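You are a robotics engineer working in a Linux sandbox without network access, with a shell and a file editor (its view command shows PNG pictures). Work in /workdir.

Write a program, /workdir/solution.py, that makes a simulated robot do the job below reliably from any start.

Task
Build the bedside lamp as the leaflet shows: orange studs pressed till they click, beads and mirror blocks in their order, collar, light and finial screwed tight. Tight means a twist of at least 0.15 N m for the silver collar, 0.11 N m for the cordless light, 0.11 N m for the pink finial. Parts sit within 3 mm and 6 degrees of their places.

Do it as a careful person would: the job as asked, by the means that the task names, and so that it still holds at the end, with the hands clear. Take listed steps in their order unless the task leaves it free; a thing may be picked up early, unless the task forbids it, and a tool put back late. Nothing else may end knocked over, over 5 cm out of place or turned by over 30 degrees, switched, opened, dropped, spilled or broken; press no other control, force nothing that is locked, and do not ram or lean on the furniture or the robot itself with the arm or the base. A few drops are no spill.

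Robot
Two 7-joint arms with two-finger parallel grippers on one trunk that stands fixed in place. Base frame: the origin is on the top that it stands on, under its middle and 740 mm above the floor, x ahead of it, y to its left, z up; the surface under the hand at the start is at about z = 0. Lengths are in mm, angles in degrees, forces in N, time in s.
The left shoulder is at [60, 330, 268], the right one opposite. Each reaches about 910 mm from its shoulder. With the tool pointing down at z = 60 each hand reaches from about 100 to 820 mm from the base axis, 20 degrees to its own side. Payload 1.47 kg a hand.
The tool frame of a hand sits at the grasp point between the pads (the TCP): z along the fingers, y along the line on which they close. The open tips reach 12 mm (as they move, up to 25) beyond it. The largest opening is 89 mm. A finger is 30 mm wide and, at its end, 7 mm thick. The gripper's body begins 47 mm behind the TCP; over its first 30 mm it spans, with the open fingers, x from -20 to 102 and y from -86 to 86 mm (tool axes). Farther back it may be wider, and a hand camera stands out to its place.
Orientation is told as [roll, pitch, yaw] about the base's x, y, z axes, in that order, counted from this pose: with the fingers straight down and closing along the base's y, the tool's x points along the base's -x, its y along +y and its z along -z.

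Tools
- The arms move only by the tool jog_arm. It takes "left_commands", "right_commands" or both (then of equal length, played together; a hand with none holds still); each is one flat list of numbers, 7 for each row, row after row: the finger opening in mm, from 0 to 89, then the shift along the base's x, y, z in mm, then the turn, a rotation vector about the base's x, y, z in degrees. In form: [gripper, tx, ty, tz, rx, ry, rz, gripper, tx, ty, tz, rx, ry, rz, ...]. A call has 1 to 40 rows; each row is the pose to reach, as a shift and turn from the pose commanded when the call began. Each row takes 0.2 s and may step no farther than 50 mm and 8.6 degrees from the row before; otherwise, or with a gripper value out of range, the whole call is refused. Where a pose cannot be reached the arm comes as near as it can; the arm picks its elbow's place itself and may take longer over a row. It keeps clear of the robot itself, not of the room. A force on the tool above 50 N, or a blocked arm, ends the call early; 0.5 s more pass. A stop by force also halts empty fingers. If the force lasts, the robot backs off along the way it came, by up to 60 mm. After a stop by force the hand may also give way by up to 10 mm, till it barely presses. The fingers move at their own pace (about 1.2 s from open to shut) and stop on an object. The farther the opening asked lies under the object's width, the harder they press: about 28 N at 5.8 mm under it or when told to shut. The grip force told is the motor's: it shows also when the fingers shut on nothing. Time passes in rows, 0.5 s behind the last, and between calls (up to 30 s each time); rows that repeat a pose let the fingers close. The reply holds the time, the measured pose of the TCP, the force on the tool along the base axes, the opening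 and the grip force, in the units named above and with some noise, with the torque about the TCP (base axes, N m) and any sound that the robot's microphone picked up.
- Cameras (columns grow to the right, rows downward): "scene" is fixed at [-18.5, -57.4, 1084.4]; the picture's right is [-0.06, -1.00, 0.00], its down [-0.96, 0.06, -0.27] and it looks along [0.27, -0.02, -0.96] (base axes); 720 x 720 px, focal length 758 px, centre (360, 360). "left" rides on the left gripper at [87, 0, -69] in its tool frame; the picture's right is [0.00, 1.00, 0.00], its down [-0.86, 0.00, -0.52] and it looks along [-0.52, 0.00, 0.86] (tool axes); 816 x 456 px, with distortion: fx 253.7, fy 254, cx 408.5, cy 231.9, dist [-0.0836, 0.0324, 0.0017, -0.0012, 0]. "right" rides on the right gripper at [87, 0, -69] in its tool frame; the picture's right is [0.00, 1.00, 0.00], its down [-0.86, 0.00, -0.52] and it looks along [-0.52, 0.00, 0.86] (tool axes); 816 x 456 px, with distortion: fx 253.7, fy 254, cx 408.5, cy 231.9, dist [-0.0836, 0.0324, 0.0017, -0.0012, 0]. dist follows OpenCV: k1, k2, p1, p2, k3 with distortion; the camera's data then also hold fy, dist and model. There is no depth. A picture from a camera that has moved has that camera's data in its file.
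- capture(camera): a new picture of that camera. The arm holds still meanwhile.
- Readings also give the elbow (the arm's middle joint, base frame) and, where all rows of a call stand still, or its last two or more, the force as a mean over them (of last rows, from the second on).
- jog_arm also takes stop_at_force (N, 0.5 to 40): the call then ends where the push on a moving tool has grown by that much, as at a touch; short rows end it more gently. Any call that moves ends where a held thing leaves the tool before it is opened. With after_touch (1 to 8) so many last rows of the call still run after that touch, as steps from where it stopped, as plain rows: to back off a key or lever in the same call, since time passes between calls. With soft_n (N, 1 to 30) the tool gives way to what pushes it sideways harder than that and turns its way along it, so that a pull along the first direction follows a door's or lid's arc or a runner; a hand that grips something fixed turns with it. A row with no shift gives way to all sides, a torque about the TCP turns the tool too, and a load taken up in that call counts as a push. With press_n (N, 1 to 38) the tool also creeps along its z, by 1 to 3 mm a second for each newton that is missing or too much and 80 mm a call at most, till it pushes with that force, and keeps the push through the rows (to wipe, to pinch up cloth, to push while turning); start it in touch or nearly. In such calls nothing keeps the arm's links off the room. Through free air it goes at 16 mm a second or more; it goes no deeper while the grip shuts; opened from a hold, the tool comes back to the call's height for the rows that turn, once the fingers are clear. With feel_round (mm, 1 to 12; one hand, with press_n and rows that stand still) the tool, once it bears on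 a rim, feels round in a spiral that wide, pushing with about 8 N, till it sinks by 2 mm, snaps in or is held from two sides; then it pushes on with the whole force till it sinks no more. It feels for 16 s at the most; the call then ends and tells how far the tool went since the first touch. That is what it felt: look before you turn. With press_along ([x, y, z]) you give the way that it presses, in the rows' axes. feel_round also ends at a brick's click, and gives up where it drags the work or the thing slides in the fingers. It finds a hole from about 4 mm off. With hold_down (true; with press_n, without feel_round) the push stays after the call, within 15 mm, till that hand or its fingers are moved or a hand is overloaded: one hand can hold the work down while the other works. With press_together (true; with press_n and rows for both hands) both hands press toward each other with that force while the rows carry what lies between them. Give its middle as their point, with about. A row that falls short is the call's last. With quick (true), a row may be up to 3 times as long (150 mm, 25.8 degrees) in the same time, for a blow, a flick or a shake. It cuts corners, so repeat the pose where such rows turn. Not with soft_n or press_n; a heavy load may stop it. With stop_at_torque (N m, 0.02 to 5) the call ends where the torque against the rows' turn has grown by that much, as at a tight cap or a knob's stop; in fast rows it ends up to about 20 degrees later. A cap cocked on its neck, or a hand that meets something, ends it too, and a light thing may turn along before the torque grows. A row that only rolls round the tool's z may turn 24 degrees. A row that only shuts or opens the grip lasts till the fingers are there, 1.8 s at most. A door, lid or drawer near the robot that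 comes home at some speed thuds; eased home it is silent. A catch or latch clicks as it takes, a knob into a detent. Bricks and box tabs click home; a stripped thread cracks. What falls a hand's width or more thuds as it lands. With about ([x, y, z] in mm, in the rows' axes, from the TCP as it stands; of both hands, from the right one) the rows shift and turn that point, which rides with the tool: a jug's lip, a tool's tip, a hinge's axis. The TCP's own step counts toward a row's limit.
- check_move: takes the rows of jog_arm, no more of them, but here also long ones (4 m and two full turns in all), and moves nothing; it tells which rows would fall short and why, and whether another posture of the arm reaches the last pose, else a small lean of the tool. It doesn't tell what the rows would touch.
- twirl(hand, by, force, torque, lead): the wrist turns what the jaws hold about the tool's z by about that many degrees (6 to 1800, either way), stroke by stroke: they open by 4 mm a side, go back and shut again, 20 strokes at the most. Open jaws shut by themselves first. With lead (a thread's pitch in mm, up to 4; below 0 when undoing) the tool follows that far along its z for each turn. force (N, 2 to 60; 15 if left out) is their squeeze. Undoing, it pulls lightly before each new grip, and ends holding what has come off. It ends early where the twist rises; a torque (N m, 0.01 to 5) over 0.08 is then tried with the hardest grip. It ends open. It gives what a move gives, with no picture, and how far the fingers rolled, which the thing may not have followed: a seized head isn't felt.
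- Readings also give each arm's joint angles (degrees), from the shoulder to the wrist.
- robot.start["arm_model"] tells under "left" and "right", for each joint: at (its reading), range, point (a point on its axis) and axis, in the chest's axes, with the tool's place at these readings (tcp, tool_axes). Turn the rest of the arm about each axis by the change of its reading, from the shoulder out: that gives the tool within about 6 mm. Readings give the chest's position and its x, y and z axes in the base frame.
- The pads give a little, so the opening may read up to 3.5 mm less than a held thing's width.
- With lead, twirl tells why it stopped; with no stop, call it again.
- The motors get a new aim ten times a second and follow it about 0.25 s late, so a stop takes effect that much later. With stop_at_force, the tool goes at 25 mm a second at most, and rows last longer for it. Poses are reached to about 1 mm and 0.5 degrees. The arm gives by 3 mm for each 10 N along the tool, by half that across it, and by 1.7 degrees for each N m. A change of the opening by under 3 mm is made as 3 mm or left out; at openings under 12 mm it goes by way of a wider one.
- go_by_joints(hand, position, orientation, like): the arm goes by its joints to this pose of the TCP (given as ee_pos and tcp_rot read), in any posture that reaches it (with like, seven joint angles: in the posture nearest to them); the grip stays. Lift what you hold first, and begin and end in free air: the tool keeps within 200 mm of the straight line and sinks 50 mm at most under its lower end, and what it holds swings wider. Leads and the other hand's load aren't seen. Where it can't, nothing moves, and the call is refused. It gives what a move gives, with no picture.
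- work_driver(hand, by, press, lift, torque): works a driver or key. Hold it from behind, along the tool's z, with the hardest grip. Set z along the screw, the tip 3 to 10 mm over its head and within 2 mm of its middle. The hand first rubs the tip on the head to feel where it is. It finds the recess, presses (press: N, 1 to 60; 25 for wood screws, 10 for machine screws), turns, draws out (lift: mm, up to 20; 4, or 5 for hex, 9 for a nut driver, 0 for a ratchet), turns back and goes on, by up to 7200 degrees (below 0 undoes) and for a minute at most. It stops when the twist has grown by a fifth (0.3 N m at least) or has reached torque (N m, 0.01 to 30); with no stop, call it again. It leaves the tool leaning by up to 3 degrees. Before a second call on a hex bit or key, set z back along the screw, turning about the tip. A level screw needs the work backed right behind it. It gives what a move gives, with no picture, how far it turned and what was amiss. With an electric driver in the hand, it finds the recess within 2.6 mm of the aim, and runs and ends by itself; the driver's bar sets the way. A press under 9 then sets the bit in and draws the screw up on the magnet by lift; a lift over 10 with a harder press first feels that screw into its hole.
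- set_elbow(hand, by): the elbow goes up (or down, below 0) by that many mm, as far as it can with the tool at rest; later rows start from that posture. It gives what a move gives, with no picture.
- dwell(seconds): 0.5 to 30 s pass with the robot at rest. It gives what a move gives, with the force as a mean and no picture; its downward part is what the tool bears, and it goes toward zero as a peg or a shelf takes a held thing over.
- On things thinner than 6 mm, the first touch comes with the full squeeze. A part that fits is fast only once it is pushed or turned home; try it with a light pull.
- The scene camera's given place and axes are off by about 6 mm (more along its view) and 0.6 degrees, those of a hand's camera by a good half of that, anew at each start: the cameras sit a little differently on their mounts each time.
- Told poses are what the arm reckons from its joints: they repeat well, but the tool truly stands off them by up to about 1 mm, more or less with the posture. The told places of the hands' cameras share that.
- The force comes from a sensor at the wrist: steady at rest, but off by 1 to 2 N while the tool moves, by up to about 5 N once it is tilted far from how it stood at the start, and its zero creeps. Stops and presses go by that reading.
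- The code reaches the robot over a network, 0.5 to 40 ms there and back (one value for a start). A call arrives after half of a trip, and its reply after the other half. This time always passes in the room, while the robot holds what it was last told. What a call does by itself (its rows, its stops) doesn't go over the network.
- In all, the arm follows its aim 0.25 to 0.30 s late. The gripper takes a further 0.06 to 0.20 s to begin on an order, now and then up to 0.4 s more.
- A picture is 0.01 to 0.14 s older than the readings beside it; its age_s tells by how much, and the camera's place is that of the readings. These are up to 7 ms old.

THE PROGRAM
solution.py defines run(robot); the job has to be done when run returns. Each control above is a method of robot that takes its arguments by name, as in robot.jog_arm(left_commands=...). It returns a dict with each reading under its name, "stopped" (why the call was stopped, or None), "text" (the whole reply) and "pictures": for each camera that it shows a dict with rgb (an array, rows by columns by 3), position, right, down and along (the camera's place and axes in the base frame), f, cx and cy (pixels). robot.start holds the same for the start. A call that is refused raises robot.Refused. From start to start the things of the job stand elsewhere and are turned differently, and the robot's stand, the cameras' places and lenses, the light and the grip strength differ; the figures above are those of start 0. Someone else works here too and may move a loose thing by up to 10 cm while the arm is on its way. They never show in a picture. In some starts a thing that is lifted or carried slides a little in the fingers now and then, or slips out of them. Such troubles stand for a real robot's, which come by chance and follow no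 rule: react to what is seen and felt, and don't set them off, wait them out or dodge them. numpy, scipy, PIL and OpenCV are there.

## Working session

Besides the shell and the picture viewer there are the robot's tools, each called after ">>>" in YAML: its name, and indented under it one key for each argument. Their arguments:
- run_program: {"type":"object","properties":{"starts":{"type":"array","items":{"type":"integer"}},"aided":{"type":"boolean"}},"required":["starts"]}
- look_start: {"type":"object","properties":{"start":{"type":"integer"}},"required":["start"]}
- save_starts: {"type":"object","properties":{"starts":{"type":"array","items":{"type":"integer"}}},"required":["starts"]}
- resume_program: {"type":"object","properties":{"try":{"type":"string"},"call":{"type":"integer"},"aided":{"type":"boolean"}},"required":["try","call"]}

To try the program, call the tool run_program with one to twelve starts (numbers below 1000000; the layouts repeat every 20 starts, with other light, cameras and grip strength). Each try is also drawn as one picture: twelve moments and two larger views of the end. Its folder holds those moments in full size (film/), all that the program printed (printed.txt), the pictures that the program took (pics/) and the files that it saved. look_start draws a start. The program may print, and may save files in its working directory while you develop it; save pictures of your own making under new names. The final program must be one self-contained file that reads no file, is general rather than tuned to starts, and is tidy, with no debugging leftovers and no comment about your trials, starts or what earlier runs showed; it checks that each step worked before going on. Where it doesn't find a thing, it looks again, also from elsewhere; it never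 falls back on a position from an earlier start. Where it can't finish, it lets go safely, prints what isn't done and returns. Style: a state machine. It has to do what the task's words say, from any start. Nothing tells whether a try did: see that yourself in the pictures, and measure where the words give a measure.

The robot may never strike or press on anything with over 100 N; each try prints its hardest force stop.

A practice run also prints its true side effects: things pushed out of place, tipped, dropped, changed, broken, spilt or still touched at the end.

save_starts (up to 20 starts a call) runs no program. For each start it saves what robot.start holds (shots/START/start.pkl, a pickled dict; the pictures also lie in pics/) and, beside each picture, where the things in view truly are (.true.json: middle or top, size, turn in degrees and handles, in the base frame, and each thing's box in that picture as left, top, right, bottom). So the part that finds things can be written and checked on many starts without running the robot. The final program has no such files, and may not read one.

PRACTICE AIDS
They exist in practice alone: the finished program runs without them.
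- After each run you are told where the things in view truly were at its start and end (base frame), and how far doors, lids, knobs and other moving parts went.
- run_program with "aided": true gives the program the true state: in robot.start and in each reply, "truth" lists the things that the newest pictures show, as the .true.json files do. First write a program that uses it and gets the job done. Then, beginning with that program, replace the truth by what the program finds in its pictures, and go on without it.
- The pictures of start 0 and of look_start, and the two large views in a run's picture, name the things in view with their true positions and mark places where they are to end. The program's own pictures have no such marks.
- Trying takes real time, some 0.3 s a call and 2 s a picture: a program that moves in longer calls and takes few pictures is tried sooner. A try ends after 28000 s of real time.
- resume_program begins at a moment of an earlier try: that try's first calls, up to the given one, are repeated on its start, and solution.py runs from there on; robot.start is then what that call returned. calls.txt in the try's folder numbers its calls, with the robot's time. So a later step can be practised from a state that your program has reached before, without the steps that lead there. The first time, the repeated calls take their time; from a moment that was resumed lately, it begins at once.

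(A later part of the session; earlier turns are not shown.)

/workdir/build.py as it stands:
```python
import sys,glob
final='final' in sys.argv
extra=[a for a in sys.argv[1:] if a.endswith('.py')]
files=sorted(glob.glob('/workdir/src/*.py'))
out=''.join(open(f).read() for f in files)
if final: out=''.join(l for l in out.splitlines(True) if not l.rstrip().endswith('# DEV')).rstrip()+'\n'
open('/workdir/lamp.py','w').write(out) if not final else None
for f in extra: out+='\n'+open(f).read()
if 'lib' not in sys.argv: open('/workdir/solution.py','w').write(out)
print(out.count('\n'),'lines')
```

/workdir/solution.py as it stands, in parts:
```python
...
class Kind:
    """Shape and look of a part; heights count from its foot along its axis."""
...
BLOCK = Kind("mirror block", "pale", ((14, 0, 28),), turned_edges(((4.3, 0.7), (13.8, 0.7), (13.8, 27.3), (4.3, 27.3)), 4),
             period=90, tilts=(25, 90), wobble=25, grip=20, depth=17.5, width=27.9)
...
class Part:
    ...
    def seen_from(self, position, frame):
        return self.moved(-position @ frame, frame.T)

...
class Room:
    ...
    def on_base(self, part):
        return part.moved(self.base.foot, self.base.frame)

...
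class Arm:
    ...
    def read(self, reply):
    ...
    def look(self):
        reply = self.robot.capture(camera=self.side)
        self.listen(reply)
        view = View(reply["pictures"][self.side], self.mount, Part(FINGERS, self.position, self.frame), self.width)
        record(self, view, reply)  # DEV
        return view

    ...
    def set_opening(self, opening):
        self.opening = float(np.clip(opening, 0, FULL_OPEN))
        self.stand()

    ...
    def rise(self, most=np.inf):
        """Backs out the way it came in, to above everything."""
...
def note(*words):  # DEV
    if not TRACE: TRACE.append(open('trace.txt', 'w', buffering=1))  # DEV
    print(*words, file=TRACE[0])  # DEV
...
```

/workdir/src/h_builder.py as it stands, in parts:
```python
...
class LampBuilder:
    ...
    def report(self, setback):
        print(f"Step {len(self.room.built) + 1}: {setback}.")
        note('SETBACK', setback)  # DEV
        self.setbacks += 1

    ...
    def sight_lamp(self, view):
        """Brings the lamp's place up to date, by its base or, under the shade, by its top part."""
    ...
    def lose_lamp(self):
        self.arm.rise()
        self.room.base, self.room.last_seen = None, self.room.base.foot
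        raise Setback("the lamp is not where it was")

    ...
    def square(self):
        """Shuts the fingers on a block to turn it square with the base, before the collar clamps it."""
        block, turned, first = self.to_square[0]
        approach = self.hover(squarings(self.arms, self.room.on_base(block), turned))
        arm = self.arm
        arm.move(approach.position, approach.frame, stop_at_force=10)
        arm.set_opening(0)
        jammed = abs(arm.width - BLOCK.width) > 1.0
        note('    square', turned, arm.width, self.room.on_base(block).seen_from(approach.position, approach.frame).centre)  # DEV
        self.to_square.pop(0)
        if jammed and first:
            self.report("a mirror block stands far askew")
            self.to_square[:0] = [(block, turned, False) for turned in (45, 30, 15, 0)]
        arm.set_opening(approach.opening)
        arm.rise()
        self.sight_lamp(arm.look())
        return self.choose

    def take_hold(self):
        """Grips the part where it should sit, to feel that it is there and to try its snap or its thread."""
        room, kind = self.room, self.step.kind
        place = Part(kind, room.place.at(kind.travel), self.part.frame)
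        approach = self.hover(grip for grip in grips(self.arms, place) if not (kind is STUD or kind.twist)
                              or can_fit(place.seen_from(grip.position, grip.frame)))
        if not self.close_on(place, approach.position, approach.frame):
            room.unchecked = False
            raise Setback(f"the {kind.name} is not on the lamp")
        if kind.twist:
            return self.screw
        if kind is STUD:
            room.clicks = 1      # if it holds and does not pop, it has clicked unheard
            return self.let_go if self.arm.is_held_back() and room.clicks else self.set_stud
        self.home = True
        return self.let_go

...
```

```bash
cd /workdir; sed -n 21,88p dev/mock.py | cut -c1-220; sed -n 104,140p dev/mock.py | cut -c1-220
```

```text
    def reply(w,stop=None):
        w.t+=1; r=dict(stopped=stop,text='',time=w.t,heard=w.heard); w.heard=None
        for s,a in w.A.items():
            p,f=a['c'].pose(a['q']); r.update({s+'_ee_pos':p,s+'_tcp_rot':Rotation.from_matrix(f@TOOL_DOWN).as_euler('xyz',degrees=True),s+'_joint angles':a['q'],s+'_contact_force':a['F'],s+'_grip_width':a['w']})
        return r
    def goto(w,a,p,f):
        p0,f0=a['c'].pose(a['q']); v=turn_between(f0,f)
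        for s in np.linspace(0,1,5)[1:]: a['q']=a['c'].follow(a['q'][None],(p0+(p-p0)*s)[None],(turn(v*s)@f0)[None],5)[0][0]
    def seat(w,part):
        for st in LEAFLET:
            pl=st.part.moved(w.base.foot,w.base.frame)
            if st.kind is part.kind and apart(pl.foot,part.foot)<4 and part.foot[2]<pl.foot[2]+st.lead_in+30 and not any(pl.is_same(o) for o in w.on): return st,pl
        return None,None
    def drop(w,a,slip=False):
        part=a['held'].moved(*a['c'].pose(a['q'])); a['held']=None; st,pl=w.seat(part)
        if st and part.foot[2]<pl.foot[2]+st.lead_in and not (part.kind is STUD and id(st) not in w.fast and w.luck(3)): w.on.append(pl); return
        if st or slip: part=resting(part.kind,np.array([w.r.uniform(230,420),w.r.uniform(-300,300),0]),10) if slip else resting(part.kind,w.base.foot+heading(w.r.uniform(0,360))*100,10)
        w.parts.append(landed(part))
    def jog_arm(w,left_commands=None,right_commands=None,stop_at_force=None,press_n=None,feel_round=None):
        a=w.A['left' if left_commands else 'right']; rows=np.reshape(left_commands or right_commands,(-1,7)); assert len(rows)<=40
        d=np.diff(np.vstack([np.zeros(7),rows]),axis=0); assert np.linalg.norm(d[:,1:4],axis=1).max()<=50 and np.linalg.norm(d[:,4:],axis=1).max()<=8.6
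        row=rows[-1]; p,f=a['c'].pose(a['q']); stop=None; goal=p+row[1:4]-UP*(a['deep']+(80 if press_n else 0)); floor=-1e3
        if a['held']:
            part=a['held'].moved(p,f); st,pl=w.seat(part)
            if st:
                floor=max(p[2]-(part.foot[2]-pl.foot[2])+(3.5 if st.kind.twist and id(st) not in w.fast else 0),130 if st.kind is not STUD else 0)
                if part.foot[2]>pl.foot[2]+st.lead_in-.5 and w.luck(1 if press_n else 8): floor=p[2]-(part.foot[2]-pl.foot[2])+st.lead_in
                elif press_n and st.kind is STUD and not w.luck(5): w.fast.add(id(st)); w.heard=None if w.luck(2) else 'snap'
                elif stop_at_force and row[3]>0 and id(st) in w.fast: return w.reply('force')
        elif a['w']<2:
            for st,pl in [(st,st.part.moved(w.base.foot,w.base.frame)) for st in LEAFLET[:4]]:
                if apart(pl.foot,p)<5 and any(pl.is_same(o) for o in w.on):
                    floor=pl.foot[2]+18+tip_reach(0)
                    if floor-goal[2]>7 and id(st) not in w.fast: w.fast.add(id(st)); w.heard='snap'
        a['deep']=0
        if goal[2]<floor:
            if stop_at_force or press_n: stop='force'
            else: a['deep']=floor-goal[2]
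            goal[2]=floor
        a['F']=UP*a['deep']/0.3; w.goto(a,goal,turn(row[4:])@f); p,f=a['c'].pose(a['q'])
        if a['held'] and row[0]>a['held'].kind.width: w.drop(a)
        if not a['held']:
            was,a['w']=a['w'],row[0]
            for L in (w.parts,w.on):
                for t in list(L):
                    g=t.seen_from(p,f).at(t.kind.grip)
                    if row[0]<5<was and abs(g[1])<6 and abs(g[0])<14 and -8<g[2]<30 and not a['held']: a['held']=t.seen_from(p,f); L.remove(t); a['w']=t.kind.width
        return w.reply(stop)
    def go_by_joints(w,hand,position,orientation,like):
        a=w.A[hand]
        if w.luck(.5): raise Refused('no')
        a['q']=np.array(like)
        if a['held'] and w.luck(): w.drop(a,True); a['w']=0
        if w.luck(.15) and w.parts:
            i=w.r.integers(len(w.parts)); t=w.parts[i]; c=np.clip(t.centre+heading(w.r.uniform(0,360))*70,[220,-350,0],[420,350,99])
            if all(apart(c,o.centre)>t.kind.radius+o.kind.radius*1.4+15 for o in w.parts+[w.base] if o is not t): w.parts[i]=resting(t.kind,c,10,90*(t.tilt>45),t.yaw)
        if w.luck(.03):
            d=heading(w.r.uniform(0,360))*30
            for t in w.on+[w.base]: t.foot=t.foot+d
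        return w.reply()
    def twirl(w,hand,by,force,torque,lead):
        a=w.A[hand]; stop=None
        if a['held']: w.drop(a); a['w']+=14
        elif not w.luck(3):
            stop='the twist at the wrist rose to the torque asked for'; w.fast.add(id(LEAFLET[len(w.on)-1]))
        return w.reply(stop)
    def check_move(w,**k): return dict(text='no' if w.luck() else 'every row is in reach')
    def capture(w,camera): return dict(pictures={camera:None})
    lamp.View=FakeView; lamp.rate=rate; lamp.slide=slide; lamp.adjust=lambda *a:None
    Room.locate=locate; Room.spots=spots; Room.locate_fitted=fitted; Room.measure_mat=lambda room,v:setattr(room,'mat',w.mat); Room.best_views=lambda room,p,v,most=5:v
    lamp.record=lamp.audit=lamp.in_hand=lambda *a:None
if __name__=='__main__':
    os.makedirs('/tmp/mock%d'%os.getpid(),exist_ok=True); os.chdir('/tmp/mock%d'%os.getpid())
    for s in map(int,sys.argv[2:]):
        w=World(s,float(sys.argv[1])); install(w); t0=time.time(); print('=====',s,os.getcwd(),flush=True); LampBuilder(w).run()
        print('on',len(w.on),'fast',len(w.fast),'calls',w.t,'%.0fs'%(time.time()-t0),flush=True)
```

```bash
cd /workdir; export OMP_NUM_THREADS=1 OPENBLAS_NUM_THREADS=1; (timeout 560 python3 dev/mock.py 0.0 4 > /tmp/a.txt 2>&1 & timeout 560 python3 dev/mock.py 0.03 9 > /tmp/b.txt 2>&1; wait); cat /tmp/a.txt /tmp/b.txt; grep -h "square\|CRASH" /tmp/mock*/trace.txt | tail -12
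```

```text
===== 4 /tmp/mock7433
Step 12: a mirror block stands far askew.
Step 12: a mirror block stands far askew.
Step 12: a mirror block stands far askew.
Step 12: the silver collar may not be tight yet.
Step 13: the cordless light may not be tight yet.
Step 15: the pink finial may not be tight yet.
The lamp is built.
on 15 fast 7 calls 479 93s
===== 9 /tmp/mock7432
Step 4: the stud did not click.
Step 4: the stud did not click.
Step 7: the pink bead is not where it was.
Step 9: the blue bead is not where it was.
Step 12: a mirror block stands far askew.
Step 12: a mirror block stands far askew.
Step 12: a mirror block stands far askew.
Step 12: the silver collar may not be tight yet.
Step 13: the cordless light may not be tight yet.
Step 15: the pink finial may not be tight yet.
The lamp is built.
on 15 fast 7 calls 596 103s
STATE square 11 sb 2 t 36 305
    square 0 0.0 [-15.7  -0.   22.5]
STATE square 11 sb 2 t 37 311
    square 0 0.0 [-18.8  -0.   19.7]
STATE square 11 sb 3 t 38 317
    square 45 0.0 [-15.7  -0.   22.5]
STATE square 11 sb 3 t 39 323
    square 30 0.0 [-18.8   0.   19.7]
STATE square 11 sb 3 t 40 330
    square 15 0.0 [-15.7   0.   22.5]
STATE square 11 sb 3 t 40 336
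    square 0 0.0 [-15.7  -0.   22.5]
```

```bash
cd /workdir; python3 - <<'EOF'
def between(f,a,b,new):
    s=open(f).read(); i=s.index(a); j=s.index(b,i); open(f,'w').write(s[:i]+new+s[j:])
between('src/h_builder.py','        jammed = abs(arm.width','    def take_hold','''        width = arm.width
        note('    square', turned, arm.width, self.room.on_base(block).seen_from(approach.position, approach.frame).centre)  # DEV
        arm.set_opening(approach.opening)
        if width < BLOCK.width / 2:
            self.lose_lamp()
        self.to_square.pop(0)
        if first and abs(width - BLOCK.width) > 1.0:
            self.report("a mirror block stands far askew")
            self.to_square[:0] = [(block, turned, False) for turned in (45, 30, 15, 0)]
        arm.rise()
        self.sight_lamp(arm.look())
        return self.choose

''')
EOF
python3 build.py dev/cap.py; python3 -c "import ast;ast.parse(open('solution.py').read())"
```

```text
1902 lines
```

>>> run_program:
  starts: [60,61,62,63,64,65,67,68,72,74,75,77]
  aided: true

```text
start 60: the program ran to its end; ended at 1419 s after 691 calls; force stops 0; side effects: none; picture: runs/019_start60/film.png
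truly, at the start (base frame, mm): lamp base middle [392.0, -53.0, 93.0], turned -45.0 degrees; black bead middle [271.0, 321.0, 17.0], turned -154.0 degrees; mirror block middle [439.0, 188.0, 24.0], turned -124.0 degrees; pink bead middle [218.0, -6.0, 17.0], turned 21.0 degrees; mirror block middle [324.0, 130.0, 24.0], turned 0.0 degrees; blue bead middle [183.0, -154.0, 13.0], turned -90.0 degrees; mirror block middle [390.0, 95.0, 24.0], turned 177.0 degrees; black bead middle [403.0, 266.0, 17.0], turned -40.0 degrees; lamp shade middle [391.0, -424.0, 51.0], turned -146.0 degrees; orange gem stud middle [282.0, -274.0, 19.0], turned 90.0 degrees; orange gem stud middle [173.0, 20.0, 9.0], turned 35.0 degrees; orange gem stud middle [296.0, 23.0, 19.0], turned -5.0 degrees; orange gem stud middle [358.0, -184.0, 19.0], turned -32.0 degrees; silver collar middle [217.0, -451.0, 22.0], turned 150.0 degrees; cordless light middle [472.0, -186.0, 31.0], turned 170.0 degrees; pink finial middle [369.0, 185.0, 21.0], turned -119.0 degrees
truly, at the end (base frame, mm): lamp base middle [392.0, -53.0, 93.0], turned -44.0 degrees; black bead middle [391.0, -52.0, 161.0], turned 128.0 degrees; mirror block middle [392.0, -52.0, 141.0], turned -134.0 degrees; pink bead middle [391.0, -52.0, 79.0], turned -2.0 degrees; mirror block middle [391.0, -53.0, 100.0], turned -134.0 degrees; blue bead middle [392.0, -52.0, 120.0], turned 162.0 degrees; mirror block middle [391.0, -52.0, 59.0], turned 136.0 degrees; black bead middle [392.0, -52.0, 38.0], turned -62.0 degrees; lamp shade middle [392.0, -52.0, 210.0], turned -111.0 degrees; orange gem stud middle [443.0, -52.0, 41.0], turned 118.0 degrees; orange gem stud middle [392.0, -103.0, 41.0], turned 85.0 degrees; orange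 gem stud middle [391.0, -2.0, 41.0], turned -126.0 degrees; orange gem stud middle [341.0, -53.0, 41.0], turned -90.0 degrees; silver collar middle [392.0, -53.0, 180.0], turned -159.0 degrees; cordless light middle [392.0, -53.0, 221.0], turned -3.0 degrees; pink finial middle [392.0, -53.0, 262.0], turned -138.0 degrees
Step 8: the mirror block is not where it was.
The lamp is built.
real time 5383 pictures 139

start 61: the program ran to its end; ended at 1599 s after 812 calls; force stops 0; side effects: none; picture: runs/019_start61/film.png
truly, at the start (base frame, mm): lamp base middle [366.0, 56.0, 93.0], turned -92.0 degrees; black bead middle [70.0, 59.0, 7.0], turned 153.0 degrees; mirror block middle [290.0, 403.0, 24.0], turned -88.0 degrees; pink bead middle [160.0, 227.0, 17.0], turned 61.0 degrees; mirror block middle [304.0, 334.0, 24.0], turned -14.0 degrees; blue bead middle [190.0, -26.0, 17.0], turned -1.0 degrees; mirror block middle [345.0, 138.0, 24.0], turned -178.0 degrees; black bead middle [347.0, 233.0, 17.0], turned 3.0 degrees; lamp shade middle [317.0, -318.0, 51.0], turned 129.0 degrees; orange gem stud middle [207.0, -149.0, 19.0], turned 32.0 degrees; orange gem stud middle [155.0, -181.0, 19.0], turned 21.0 degrees; orange gem stud middle [194.0, 38.0, 19.0], turned -131.0 degrees; orange gem stud middle [352.0, -103.0, 19.0], turned 15.0 degrees; silver collar middle [442.0, -152.0, 22.0], turned 115.0 degrees; cordless light middle [428.0, -40.0, 31.0], turned -106.0 degrees; pink finial middle [294.0, 248.0, 21.0], turned 21.0 degrees
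truly, at the end (base frame, mm): lamp base middle [369.0, 54.0, 93.0], turned -88.0 degrees; black bead middle [368.0, 54.0, 161.0], turned -160.0 degrees; mirror block middle [369.0, 55.0, 141.0], turned -23.0 degrees; pink bead middle [369.0, 55.0, 79.0], turned 151.0 degrees; mirror block middle [369.0, 55.0, 100.0], turned 65.0 degrees; blue bead middle [368.0, 55.0, 120.0], turned 88.0 degrees; mirror block middle [369.0, 55.0, 59.0], turned 99.0 degrees; black bead middle [368.0, 55.0, 38.0], turned -8.0 degrees; lamp shade middle [369.0, 54.0, 210.0], turned 178.0 degrees; orange gem stud middle [406.0, 20.0, 41.0], turned 29.0 degrees; orange gem stud middle [403.0, 92.0, 41.0], turned 64.0 degrees; orange gem stud middle [334.0, 17.0, 41.0], turned -51.0 degrees; orange gem stud middle [331.0, 89.0, 41.0], turned -44.0 degrees; cordless light middle [369.0, 54.0, 221.0], turned 165.0 degrees; pink finial middle [369.0, 54.0, 262.0], turned -4.0 degrees
Step 12: the lamp is not where it was.
Step 12: the lamp is not where it was.
Step 12: the lamp is not where it was.
Step 12: the lamp is not where it was.
Step 12: the lamp is not where it was.
Step 12: a mirror block stands far askew.
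Step 12: a mirror block stands far askew.
The lamp is built.
real time 6436 pictures 149

start 62: the program ran to its end; ended at 2306 s after 1356 calls; force stops 0; side effects: none; picture: runs/019_start62/film.png
truly, at the start (base frame, mm): lamp base middle [395.0, -30.0, 93.0], turned 149.0 degrees; black bead middle [283.0, -61.0, 17.0], turned 131.0 degrees; mirror block middle [370.0, 259.0, 24.0], turned 45.0 degrees; pink bead middle [184.0, 260.0, 14.0], turned 76.0 degrees; mirror block middle [474.0, 298.0, 24.0], turned 40.0 degrees; blue bead middle [250.0, 15.0, 17.0], turned 93.0 degrees; mirror block middle [367.0, 114.0, 24.0], turned -60.0 degrees; black bead middle [308.0, 355.0, 17.0], turned 130.0 degrees; lamp shade middle [395.0, -285.0, 51.0], turned -90.0 degrees; orange gem stud middle [168.0, 82.0, 9.0], turned 119.0 degrees; orange gem stud middle [142.0, -22.0, 9.0], turned 107.0 degrees; orange gem stud middle [267.0, -309.0, 19.0], turned -55.0 degrees; orange gem stud middle [497.0, -280.0, 19.0], turned 25.0 degrees; silver collar middle [365.0, -384.0, 22.0], turned -51.0 degrees; cordless light middle [376.0, -139.0, 31.0], turned 119.0 degrees; pink finial middle [495.0, 62.0, 21.0], turned -159.0 degrees
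truly, at the end (base frame, mm): lamp base middle [394.0, -29.0, 93.0], turned 150.0 degrees; black bead middle [395.0, -29.0, 38.0], turned 54.0 degrees; mirror block middle [394.0, -29.0, 59.0], turned -29.0 degrees; pink bead middle [394.0, -29.0, 79.0], turned 31.0 degrees; mirror block middle [395.0, -30.0, 141.0], turned -31.0 degrees; blue bead middle [395.0, -30.0, 120.0], turned 92.0 degrees; mirror block middle [395.0, -30.0, 100.0], turned 156.0 degrees; black bead middle [394.0, -29.0, 161.0], turned 84.0 degrees; lamp shade middle [394.0, -30.0, 210.0], turned -128.0 degrees; orange gem stud middle [381.0, 20.0, 41.0], turned 67.0 degrees; orange gem stud middle [443.0, -16.0, 41.0], turned -24.0 degrees; orange gem stud middle [345.0, -43.0, 41.0], turned -67.0 degrees; orange gem stud middle [408.0, -78.0, 41.0], turned 98.0 degrees; cordless light middle [394.0, -29.0, 221.0], turned -76.0 degrees; pink finial middle [394.0, -29.0, 262.0], turned -66.0 degrees
Step 2: the orange stud slipped out of the fingers.
Step 5: the black bead slipped out of the fingers.
Step 6: the mirror block slipped out of the fingers.
Step 12: the silver collar is not where it was.
Step 12: the silver collar slipped out of the fingers.
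Step 12: the silver collar does not show in its place.
Step 12: the silver collar is not where it was.
Step 12: the silver collar is not on the lamp.
Step 12: the silver collar is not where it was.
Step 12: the silver collar slipped out of the fingers.
Step 14: the lamp shade slipped out of the fingers.
The lamp is built.
real time 8688 pictures 252

start 63: the program ran to its end; ended at 1508 s after 1135 calls; force stops 0; side effects: none; picture: runs/019_start63/film.png
truly, at the start (base frame, mm): lamp base middle [393.0, 17.0, 93.0], turned 12.0 degrees; black bead middle [55.0, 74.0, 7.0], turned 170.0 degrees; mirror block middle [407.0, 354.0, 24.0], turned -69.0 degrees; pink bead middle [201.0, 31.0, 17.0], turned -9.0 degrees; mirror block middle [493.0, 190.0, 24.0], turned 60.0 degrees; blue bead middle [218.0, 112.0, 17.0], turned 67.0 degrees; mirror block middle [310.0, 156.0, 24.0], turned 99.0 degrees; black bead middle [458.0, 275.0, 17.0], turned 116.0 degrees; lamp shade middle [242.0, -359.0, 51.0], turned -8.0 degrees; orange gem stud middle [161.0, -256.0, 9.0], turned 12.0 degrees; orange gem stud middle [241.0, -71.0, 19.0], turned 75.0 degrees; orange gem stud middle [168.0, -116.0, 8.0], turned -59.0 degrees; orange gem stud middle [412.0, -152.0, 19.0], turned -91.0 degrees; silver collar middle [375.0, -110.0, 22.0], turned 81.0 degrees; cordless light middle [472.0, -124.0, 31.0], turned 70.0 degrees; pink finial middle [485.0, -14.0, 21.0], turned 136.0 degrees
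truly, at the end (base frame, mm): lamp base middle [392.0, 15.0, 93.0], turned 11.0 degrees; black bead middle [55.0, 74.0, 7.0], turned 170.0 degrees; mirror block middle [393.0, 15.0, 100.0], turned -169.0 degrees; pink bead middle [392.0, 15.0, 79.0], turned 8.0 degrees; mirror block middle [535.0, 36.0, 40.0], turned 58.0 degrees; blue bead middle [393.0, 15.0, 120.0], turned 5.0 degrees; mirror block middle [393.0, 16.0, 59.0], turned 11.0 degrees; black bead middle [393.0, 15.0, 38.0], turned 61.0 degrees; lamp shade middle [242.0, -359.0, 51.0], turned -8.0 degrees; orange gem stud middle [435.0, -13.0, 41.0], turned 91.0 degrees; orange gem stud middle [421.0, 57.0, 41.0], turned -73.0 degrees; orange gem stud middle [364.0, -27.0, 41.0], turned -76.0 degrees; orange gem stud middle [350.0, 44.0, 41.0], turned -117.0 degrees; silver collar middle [375.0, -110.0, 22.0], turned 81.0 degrees; cordless light middle [472.0, -124.0, 31.0], turned 70.0 degrees; pink finial middle [485.0, -14.0, 21.0], turned 136.0 degrees
Step 3: the orange stud slipped out of the fingers.
Step 8: the mirror block slipped out of the fingers.
Step 8: the mirror block does not show in its place.
Step 8: the mirror block is not on the lamp.
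Step 10: the mirror block is not where it was.
Step 10: the mirror block is not where it was.
Step 10: the mirror block is not where it was.
Step 10: the mirror block is not where it was.
Step 10: the mirror block is not where it was.
Step 10: the mirror block is not where it was.
Step 10: the mirror block is not where it was.
Step 10: the mirror block is not where it was.
Step 10: the mirror block is nowhere to be seen.
Step 10: the mirror block does not show in its place.
Step 10: the mirror block is not where it was.
Not done: mirror block, black bead, silver collar, cordless light, lamp shade, pink finial.
real time 4207 pictures 239

start 64: the program ran to its end; ended at 2030 s after 1193 calls; force stops 0; side effects: none; picture: runs/019_start64/film.png
truly, at the start (base frame, mm): lamp base middle [317.0, -78.0, 93.0], turned 167.0 degrees; black bead middle [238.0, 43.0, 17.0], turned -131.0 degrees; mirror block middle [362.0, 113.0, 24.0], turned -27.0 degrees; pink bead middle [98.0, -77.0, 7.0], turned -10.0 degrees; mirror block middle [312.0, 22.0, 24.0], turned 38.0 degrees; blue bead middle [92.0, 127.0, 7.0], turned 54.0 degrees; mirror block middle [438.0, -125.0, 24.0], turned -108.0 degrees; black bead middle [423.0, -37.0, 17.0], turned 29.0 degrees; lamp shade middle [369.0, -432.0, 51.0], turned -140.0 degrees; orange gem stud middle [122.0, -137.0, 9.0], turned 13.0 degrees; orange gem stud middle [142.0, -11.0, 19.0], turned 24.0 degrees; orange gem stud middle [163.0, -109.0, 19.0], turned 37.0 degrees; orange gem stud middle [372.0, -277.0, 19.0], turned 34.0 degrees; silver collar middle [370.0, -186.0, 22.0], turned -133.0 degrees; cordless light middle [429.0, -193.0, 31.0], turned 7.0 degrees; pink finial middle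 [344.0, 219.0, 21.0], turned -153.0 degrees
truly, at the end (base frame, mm): lamp base middle [277.0, -105.0, 93.0], turned 169.0 degrees; black bead middle [276.0, -105.0, 161.0], turned -64.0 degrees; mirror block middle [277.0, -105.0, 141.0], turned -113.0 degrees; pink bead middle [276.0, -105.0, 79.0], turned 162.0 degrees; mirror block middle [276.0, -105.0, 59.0], turned 33.0 degrees; blue bead middle [277.0, -104.0, 120.0], turned 45.0 degrees; mirror block middle [277.0, -104.0, 100.0], turned -25.0 degrees; black bead middle [277.0, -105.0, 38.0], turned 23.0 degrees; lamp shade middle [276.0, -105.0, 210.0], turned -17.0 degrees; orange gem stud middle [305.0, -147.0, 41.0], turned 165.0 degrees; orange gem stud middle [249.0, -63.0, 41.0], turned -54.0 degrees; orange gem stud middle [235.0, -133.0, 41.0], turned 106.0 degrees; orange gem stud middle [319.0, -77.0, 41.0], turned 94.0 degrees; cordless light middle [277.0, -105.0, 221.0], turned -86.0 degrees; pink finial middle [277.0, -105.0, 262.0], turned 159.0 degrees
Step 7: the pink bead slipped out of the fingers.
Step 7: the pink bead does not show in its place.
Step 11: the black bead slipped out of the fingers.
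Step 12: the lamp is not where it was.
Step 12: the lamp is not where it was.
Step 12: the lamp is not where it was.
Step 12: the lamp is not where it was.
Step 12: the lamp is not where it was.
Step 12: the lamp is not where it was.
Step 12: the lamp is not where it was.
Step 13: the cordless light slipped out of the fingers.
Step 13: the cordless light does not show in its place.
Step 13: the cordless light is not where it was.
Step 13: the cordless light is not on the lamp.
Step 13: the cordless light is not where it was.
Step 13: the cordless light is not where it was.
Step 13: the cordless light is not where it was.
Step 14: the lamp shade slipped out of the fingers.
The lamp is built.
real time 7186 pictures 226

start 65: the program ran to its end; ended at 1867 s after 1041 calls; force stops 0; side effects: none; picture: runs/019_start65/film.png
truly, at the start (base frame, mm): lamp base middle [323.0, 43.0, 93.0], turned -175.0 degrees; black bead middle [112.0, 90.0, 7.0], turned 75.0 degrees; mirror block middle [469.0, 47.0, 24.0], turned 77.0 degrees; pink bead middle [254.0, 369.0, 17.0], turned 57.0 degrees; mirror block middle [339.0, 174.0, 24.0], turned -43.0 degrees; blue bead middle [273.0, 220.0, 17.0], turned 74.0 degrees; mirror block middle [480.0, 228.0, 24.0], turned 117.0 degrees; black bead middle [473.0, 294.0, 17.0], turned -26.0 degrees; lamp shade middle [361.0, -241.0, 51.0], turned -97.0 degrees; orange gem stud middle [249.0, 121.0, 19.0], turned -154.0 degrees; orange gem stud middle [174.0, -182.0, 9.0], turned 46.0 degrees; orange gem stud middle [195.0, -137.0, 19.0], turned 45.0 degrees; orange gem stud middle [439.0, -142.0, 19.0], turned -158.0 degrees; silver collar middle [454.0, -96.0, 22.0], turned -68.0 degrees; cordless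 light middle [334.0, -359.0, 31.0], turned 128.0 degrees; pink finial middle [408.0, 301.0, 21.0], turned 54.0 degrees
truly, at the end (base frame, mm): lamp base middle [323.0, 42.0, 93.0], turned -175.0 degrees; black bead middle [323.0, 42.0, 39.0], turned 121.0 degrees; mirror block middle [323.0, 42.0, 100.0], turned 96.0 degrees; pink bead middle [322.0, 42.0, 79.0], turned -47.0 degrees; mirror block middle [323.0, 43.0, 59.0], turned -88.0 degrees; blue bead middle [323.0, 43.0, 120.0], turned 0.0 degrees; mirror block middle [323.0, 43.0, 141.0], turned 95.0 degrees; black bead middle [323.0, 42.0, 161.0], turned -85.0 degrees; lamp shade middle [323.0, 42.0, 210.0], turned -62.0 degrees; orange gem stud middle [356.0, 81.0, 41.0], turned 159.0 degrees; orange gem stud middle [362.0, 9.0, 41.0], turned 20.0 degrees; orange gem stud middle [290.0, 3.0, 41.0], turned 138.0 degrees; orange gem stud middle [284.0, 75.0, 41.0], turned 154.0 degrees; cordless light middle [323.0, 42.0, 221.0], turned -150.0 degrees; pink finial middle [323.0, 42.0, 262.0], turned -10.0 degrees
Step 1: the orange stud slipped out of the fingers.
Step 8: the mirror block has slid in the fingers.
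Step 9: the blue bead slipped out of the fingers.
Step 10: the mirror block slipped out of the fingers.
Step 12: the silver collar slipped out of the fingers.
Step 15: the pink finial slipped out of the fingers.
The lamp is built.
real time 7128 pictures 204

start 67: the program ran to its end; ended at 1456 s after 753 calls; force stops 0; side effects: none; picture: runs/019_start67/film.png
truly, at the start (base frame, mm): lamp base middle [378.0, 78.0, 93.0], turned -56.0 degrees; black bead middle [219.0, 272.0, 17.0], turned -124.0 degrees; mirror block middle [357.0, 371.0, 24.0], turned 28.0 degrees; pink bead middle [206.0, 341.0, 17.0], turned -166.0 degrees; mirror block middle [402.0, 424.0, 24.0], turned -56.0 degrees; blue bead middle [119.0, 120.0, 7.0], turned -163.0 degrees; mirror block middle [373.0, 239.0, 24.0], turned -103.0 degrees; black bead middle [345.0, 306.0, 17.0], turned -25.0 degrees; lamp shade middle [450.0, -261.0, 51.0], turned -110.0 degrees; orange gem stud middle [284.0, 39.0, 19.0], turned -140.0 degrees; orange gem stud middle [309.0, -31.0, 19.0], turned 9.0 degrees; orange gem stud middle [303.0, -129.0, 19.0], turned 81.0 degrees; orange gem stud middle [273.0, -311.0, 19.0], turned -40.0 degrees; silver collar middle [322.0, -285.0, 22.0], turned 152.0 degrees; cordless light middle [481.0, -63.0, 31.0], turned -101.0 degrees; pink finial middle [500.0, 338.0, 21.0], turned 104.0 degrees
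truly, at the end (base frame, mm): lamp base middle [376.0, 77.0, 93.0], turned -55.0 degrees; black bead middle [376.0, 77.0, 161.0], turned -135.0 degrees; mirror block middle [376.0, 77.0, 100.0], turned -59.0 degrees; pink bead middle [376.0, 77.0, 79.0], turned -177.0 degrees; mirror block middle [376.0, 77.0, 141.0], turned -141.0 degrees; blue bead middle [376.0, 77.0, 120.0], turned -123.0 degrees; mirror block middle [376.0, 77.0, 59.0], turned -140.0 degrees; black bead middle [376.0, 78.0, 38.0], turned -54.0 degrees; lamp shade middle [376.0, 77.0, 210.0], turned -85.0 degrees; orange gem stud middle [326.0, 86.0, 41.0], turned -136.0 degrees; orange gem stud middle [385.0, 128.0, 41.0], turned -96.0 degrees; orange gem stud middle [368.0, 27.0, 41.0], turned 84.0 degrees; orange gem stud middle [426.0, 69.0, 41.0], turned 117.0 degrees; cordless light middle [376.0, 77.0, 221.0], turned 38.0 degrees; pink finial middle [376.0, 77.0, 262.0], turned 63.0 degrees
Step 12: a mirror block stands far askew.
The lamp is built.
real time 5561 pictures 144

start 68: the program ran to its end; ended at 1616 s after 847 calls; force stops 0; side effects: none; picture: runs/019_start68/film.png
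truly, at the start (base frame, mm): lamp base middle [409.0, -20.0, 93.0], turned 44.0 degrees; black bead middle [93.0, 90.0, 7.0], turned 153.0 degrees; mirror block middle [374.0, 133.0, 24.0], turned 64.0 degrees; pink bead middle [266.0, 284.0, 17.0], turned -139.0 degrees; mirror block middle [335.0, 195.0, 24.0], turned -88.0 degrees; blue bead middle [237.0, -6.0, 17.0], turned 117.0 degrees; mirror block middle [384.0, 209.0, 24.0], turned -11.0 degrees; black bead middle [337.0, 253.0, 17.0], turned 86.0 degrees; lamp shade middle [362.0, -406.0, 51.0], turned -148.0 degrees; orange gem stud middle [152.0, 57.0, 9.0], turned -100.0 degrees; orange gem stud middle [173.0, -311.0, 9.0], turned -62.0 degrees; orange gem stud middle [157.0, -96.0, 9.0], turned 149.0 degrees; orange gem stud middle [243.0, -483.0, 19.0], turned -42.0 degrees; silver collar middle [491.0, -308.0, 22.0], turned 119.0 degrees; cordless light middle [382.0, -249.0, 31.0], turned 161.0 degrees; pink finial middle [475.0, -153.0, 21.0], turned 116.0 degrees
truly, at the end (base frame, mm): lamp base middle [409.0, -19.0, 93.0], turned 43.0 degrees; black bead middle [408.0, -19.0, 161.0], turned -151.0 degrees; mirror block middle [408.0, -19.0, 59.0], turned 44.0 degrees; pink bead middle [409.0, -19.0, 79.0], turned 142.0 degrees; mirror block middle [409.0, -19.0, 100.0], turned -139.0 degrees; blue bead middle [409.0, -19.0, 120.0], turned -173.0 degrees; mirror block middle [408.0, -19.0, 141.0], turned -29.0 degrees; black bead middle [409.0, -19.0, 38.0], turned 53.0 degrees; lamp shade middle [409.0, -20.0, 210.0], turned -79.0 degrees; orange gem stud middle [410.0, 32.0, 41.0], turned -126.0 degrees; orange gem stud middle [407.0, -70.0, 41.0], turned -48.0 degrees; orange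 gem stud middle [358.0, -18.0, 41.0], turned 173.0 degrees; orange gem stud middle [460.0, -20.0, 41.0], turned 125.0 degrees; cordless light middle [409.0, -19.0, 221.0], turned 80.0 degrees; pink finial middle [409.0, -19.0, 262.0], turned 97.0 degrees
Step 12: a mirror block stands far askew.
Step 12: the lamp is not where it was.
Step 12: a mirror block stands far askew.
Step 12: the silver collar slipped out of the fingers.
Step 12: the silver collar did not find its thread.
The lamp is built.
real time 6396 pictures 158

start 72: the program ran to its end; ended at 1652 s after 889 calls; force stops 0; side effects: none; picture: runs/019_start72/film.png
truly, at the start (base frame, mm): lamp base middle [440.0, 136.0, 93.0], turned 11.0 degrees; black bead middle [270.0, -88.0, 17.0], turned 161.0 degrees; mirror block middle [406.0, -136.0, 24.0], turned 169.0 degrees; pink bead middle [229.0, 280.0, 17.0], turned -145.0 degrees; mirror block middle [317.0, 76.0, 24.0], turned 106.0 degrees; blue bead middle [235.0, 162.0, 17.0], turned 11.0 degrees; mirror block middle [480.0, -49.0, 24.0], turned 122.0 degrees; black bead middle [340.0, 224.0, 17.0], turned -11.0 degrees; lamp shade middle [435.0, -458.0, 51.0], turned -16.0 degrees; orange gem stud middle [146.0, 59.0, 8.0], turned -135.0 degrees; orange gem stud middle [189.0, -80.0, 19.0], turned 99.0 degrees; orange gem stud middle [308.0, -227.0, 19.0], turned -7.0 degrees; orange gem stud middle [319.0, -345.0, 19.0], turned -4.0 degrees; silver collar middle [393.0, -210.0, 22.0], turned 90.0 degrees; cordless light middle [399.0, -284.0, 31.0], turned 0.0 degrees; pink finial middle [319.0, -5.0, 21.0], turned 139.0 degrees
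truly, at the end (base frame, mm): lamp base middle [440.0, 136.0, 93.0], turned 6.0 degrees; black bead middle [327.0, 93.0, 17.0], turned 42.0 degrees; mirror block middle [440.0, 135.0, 141.0], turned 35.0 degrees; pink bead middle [439.0, 136.0, 79.0], turned 171.0 degrees; mirror block middle [439.0, 136.0, 59.0], turned 109.0 degrees; blue bead middle [439.0, 136.0, 120.0], turned 43.0 degrees; mirror block middle [439.0, 136.0, 100.0], turned 89.0 degrees; black bead middle [439.0, 136.0, 38.0], turned 5.0 degrees; lamp shade middle [440.0, 136.0, 210.0], turned 38.0 degrees; orange gem stud middle [400.0, 168.0, 41.0], turned -112.0 degrees; orange gem stud middle [472.0, 176.0, 41.0], turned 73.0 degrees; orange gem stud middle [408.0, 96.0, 41.0], turned 75.0 degrees; orange gem stud middle [479.0, 104.0, 41.0], turned 106.0 degrees; silver collar middle [440.0, 136.0, 180.0], turned 115.0 degrees; cordless light middle [440.0, 136.0, 221.0], turned 131.0 degrees; pink finial middle [440.0, 136.0, 262.0], turned 82.0 degrees
Step 7: the pink bead slipped out of the fingers.
Step 12: a mirror block stands far askew.
Step 12: the lamp is not where it was.
Step 12: a mirror block stands far askew.
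Step 12: the lamp is not where it was.
Step 12: the lamp is not where it was.
Step 13: the cordless light does not show in its place.
Step 13: the cordless light is not where it was.
Step 14: the lamp shade slipped out of the fingers.
Step 15: the pink finial may not be tight yet.
The lamp is built.
real time 6572 pictures 167

start 74: the program ran to its end; ended at 1328 s after 681 calls; force stops 0; side effects: none; picture: runs/019_start74/film.png
truly, at the start (base frame, mm): lamp base middle [423.0, 99.0, 93.0], turned 156.0 degrees; black bead middle [304.0, 13.0, 17.0], turned -21.0 degrees; mirror block middle [370.0, 451.0, 24.0], turned 79.0 degrees; pink bead middle [300.0, 170.0, 17.0], turned -101.0 degrees; mirror block middle [315.0, 448.0, 24.0], turned -106.0 degrees; blue bead middle [236.0, 466.0, 17.0], turned 21.0 degrees; mirror block middle [346.0, 269.0, 24.0], turned -121.0 degrees; black bead middle [425.0, 415.0, 17.0], turned 168.0 degrees; lamp shade middle [436.0, -206.0, 51.0], turned 177.0 degrees; orange gem stud middle [176.0, 99.0, 9.0], turned -103.0 degrees; orange gem stud middle [217.0, 57.0, 19.0], turned -173.0 degrees; orange gem stud middle [200.0, -3.0, 19.0], turned -80.0 degrees; orange gem stud middle [289.0, -304.0, 19.0], turned 163.0 degrees; silver collar middle [337.0, -73.0, 22.0], turned 154.0 degrees; cordless light middle [484.0, -30.0, 31.0], turned -88.0 degrees; pink finial middle [493.0, 297.0, 21.0], turned -141.0 degrees
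truly, at the end (base frame, mm): lamp base middle [423.0, 97.0, 93.0], turned 164.0 degrees; black bead middle [423.0, 97.0, 39.0], turned 112.0 degrees; mirror block middle [423.0, 97.0, 100.0], turned 74.0 degrees; pink bead middle [422.0, 98.0, 79.0], turned -95.0 degrees; mirror block middle [423.0, 98.0, 141.0], turned -105.0 degrees; blue bead middle [423.0, 97.0, 120.0], turned -73.0 degrees; mirror block middle [422.0, 98.0, 59.0], turned -105.0 degrees; black bead middle [423.0, 98.0, 161.0], turned 129.0 degrees; lamp shade middle [423.0, 98.0, 210.0], turned -144.0 degrees; orange gem stud middle [378.0, 73.0, 41.0], turned -52.0 degrees; orange gem stud middle [398.0, 142.0, 41.0], turned -149.0 degrees; orange gem stud middle [447.0, 53.0, 41.0], turned -46.0 degrees; orange gem stud middle [467.0, 122.0, 41.0], turned 120.0 degrees; cordless light middle [423.0, 97.0, 221.0], turned 17.0 degrees; pink finial middle [423.0, 97.0, 262.0], turned -178.0 degrees
Step 5: the black bead is not where it was.
The lamp is built.
real time 5464 pictures 134

start 75: the program ran to its end; ended at 1479 s after 752 calls; force stops 0; side effects: none; picture: runs/019_start75/film.png
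truly, at the start (base frame, mm): lamp base middle [428.0, -118.0, 93.0], turned 123.0 degrees; black bead middle [293.0, 26.0, 17.0], turned 109.0 degrees; mirror block middle [401.0, 102.0, 24.0], turned -129.0 degrees; pink bead middle [199.0, -80.0, 17.0], turned 144.0 degrees; mirror block middle [406.0, 183.0, 24.0], turned 14.0 degrees; blue bead middle [183.0, -19.0, 13.0], turned -22.0 degrees; mirror block middle [402.0, 7.0, 24.0], turned 27.0 degrees; black bead middle [459.0, 81.0, 17.0], turned -169.0 degrees; lamp shade middle [370.0, -420.0, 51.0], turned -4.0 degrees; orange gem stud middle [280.0, -48.0, 19.0], turned -134.0 degrees; orange gem stud middle [179.0, -128.0, 9.0], turned -156.0 degrees; orange gem stud middle [258.0, -329.0, 19.0], turned -23.0 degrees; orange gem stud middle [272.0, -514.0, 19.0], turned 140.0 degrees; silver collar middle [317.0, -282.0, 22.0], turned -75.0 degrees; cordless light middle [466.0, -251.0, 31.0], turned -151.0 degrees; pink finial middle [485.0, -3.0, 21.0], turned 79.0 degrees
truly, at the end (base frame, mm): lamp base middle [426.0, -117.0, 93.0], turned 124.0 degrees; black bead middle [426.0, -116.0, 161.0], turned 142.0 degrees; mirror block middle [427.0, -117.0, 100.0], turned -148.0 degrees; pink bead middle [427.0, -117.0, 79.0], turned 174.0 degrees; mirror block middle [426.0, -116.0, 141.0], turned -55.0 degrees; blue bead middle [426.0, -117.0, 120.0], turned -84.0 degrees; mirror block middle [427.0, -116.0, 59.0], turned -55.0 degrees; black bead middle [427.0, -117.0, 38.0], turned 158.0 degrees; lamp shade middle [426.0, -117.0, 210.0], turned 30.0 degrees; orange gem stud middle [436.0, -67.0, 41.0], turned 109.0 degrees; orange gem stud middle [376.0, -107.0, 41.0], turned 180.0 degrees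; orange gem stud middle [417.0, -167.0, 41.0], turned 136.0 degrees; orange gem stud middle [476.0, -126.0, 41.0], turned 26.0 degrees; cordless light middle [426.0, -117.0, 221.0], turned -43.0 degrees; pink finial middle [426.0, -117.0, 262.0], turned -175.0 degrees
Step 10: the mirror block has slid in the fingers.
The lamp is built.
real time 5647 pictures 145

start 77: the program ran to its end; ended at 1674 s after 888 calls; force stops 0; side effects: none; picture: runs/019_start77/film.png
truly, at the start (base frame, mm): lamp base middle [438.0, 51.0, 93.0], turned 109.0 degrees; black bead middle [254.0, 236.0, 17.0], turned 30.0 degrees; mirror block middle [331.0, 97.0, 24.0], turned 29.0 degrees; pink bead middle [240.0, 354.0, 17.0], turned 40.0 degrees; mirror block middle [475.0, 162.0, 24.0], turned -135.0 degrees; blue bead middle [178.0, 212.0, 14.0], turned 58.0 degrees; mirror block middle [427.0, 302.0, 24.0], turned -34.0 degrees; black bead middle [354.0, 162.0, 17.0], turned 62.0 degrees; lamp shade middle [335.0, -373.0, 51.0], turned -74.0 degrees; orange gem stud middle [154.0, 128.0, 9.0], turned -14.0 degrees; orange gem stud middle [195.0, -224.0, 19.0], turned -122.0 degrees; orange gem stud middle [175.0, -154.0, 9.0], turned 166.0 degrees; orange gem stud middle [350.0, -101.0, 19.0], turned -128.0 degrees; silver collar middle [493.0, -231.0, 22.0], turned 159.0 degrees; cordless light middle [338.0, -172.0, 31.0], turned -31.0 degrees; pink finial middle [345.0, 301.0, 21.0], turned -2.0 degrees
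truly, at the end (base frame, mm): lamp base middle [439.0, 50.0, 93.0], turned 108.0 degrees; black bead middle [438.0, 50.0, 161.0], turned -5.0 degrees; mirror block middle [438.0, 51.0, 100.0], turned 38.0 degrees; pink bead middle [438.0, 50.0, 79.0], turned 25.0 degrees; mirror block middle [438.0, 50.0, 59.0], turned -163.0 degrees; blue bead middle [439.0, 50.0, 120.0], turned 22.0 degrees; mirror block middle [439.0, 50.0, 141.0], turned -61.0 degrees; black bead middle [439.0, 51.0, 38.0], turned 80.0 degrees; lamp shade middle [439.0, 50.0, 210.0], turned -21.0 degrees; orange gem stud middle [393.0, 73.0, 41.0], turned -64.0 degrees; orange gem stud middle [484.0, 28.0, 41.0], turned -72.0 degrees; orange gem stud middle [416.0, 5.0, 41.0], turned 150.0 degrees; orange gem stud middle [461.0, 96.0, 41.0], turned -147.0 degrees; cordless light middle [439.0, 50.0, 221.0], turned 148.0 degrees; pink finial middle [439.0, 50.0, 262.0], turned -51.0 degrees
Step 12: a mirror block stands far askew.
Step 12: the lamp is not where it was.
Step 12: the lamp is not where it was.
Step 12: a mirror block stands far askew.
Step 12: a mirror block stands far askew.
Step 12: the silver collar slipped out of the fingers.
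The lamp is built.
real time 6186 pictures 166
```

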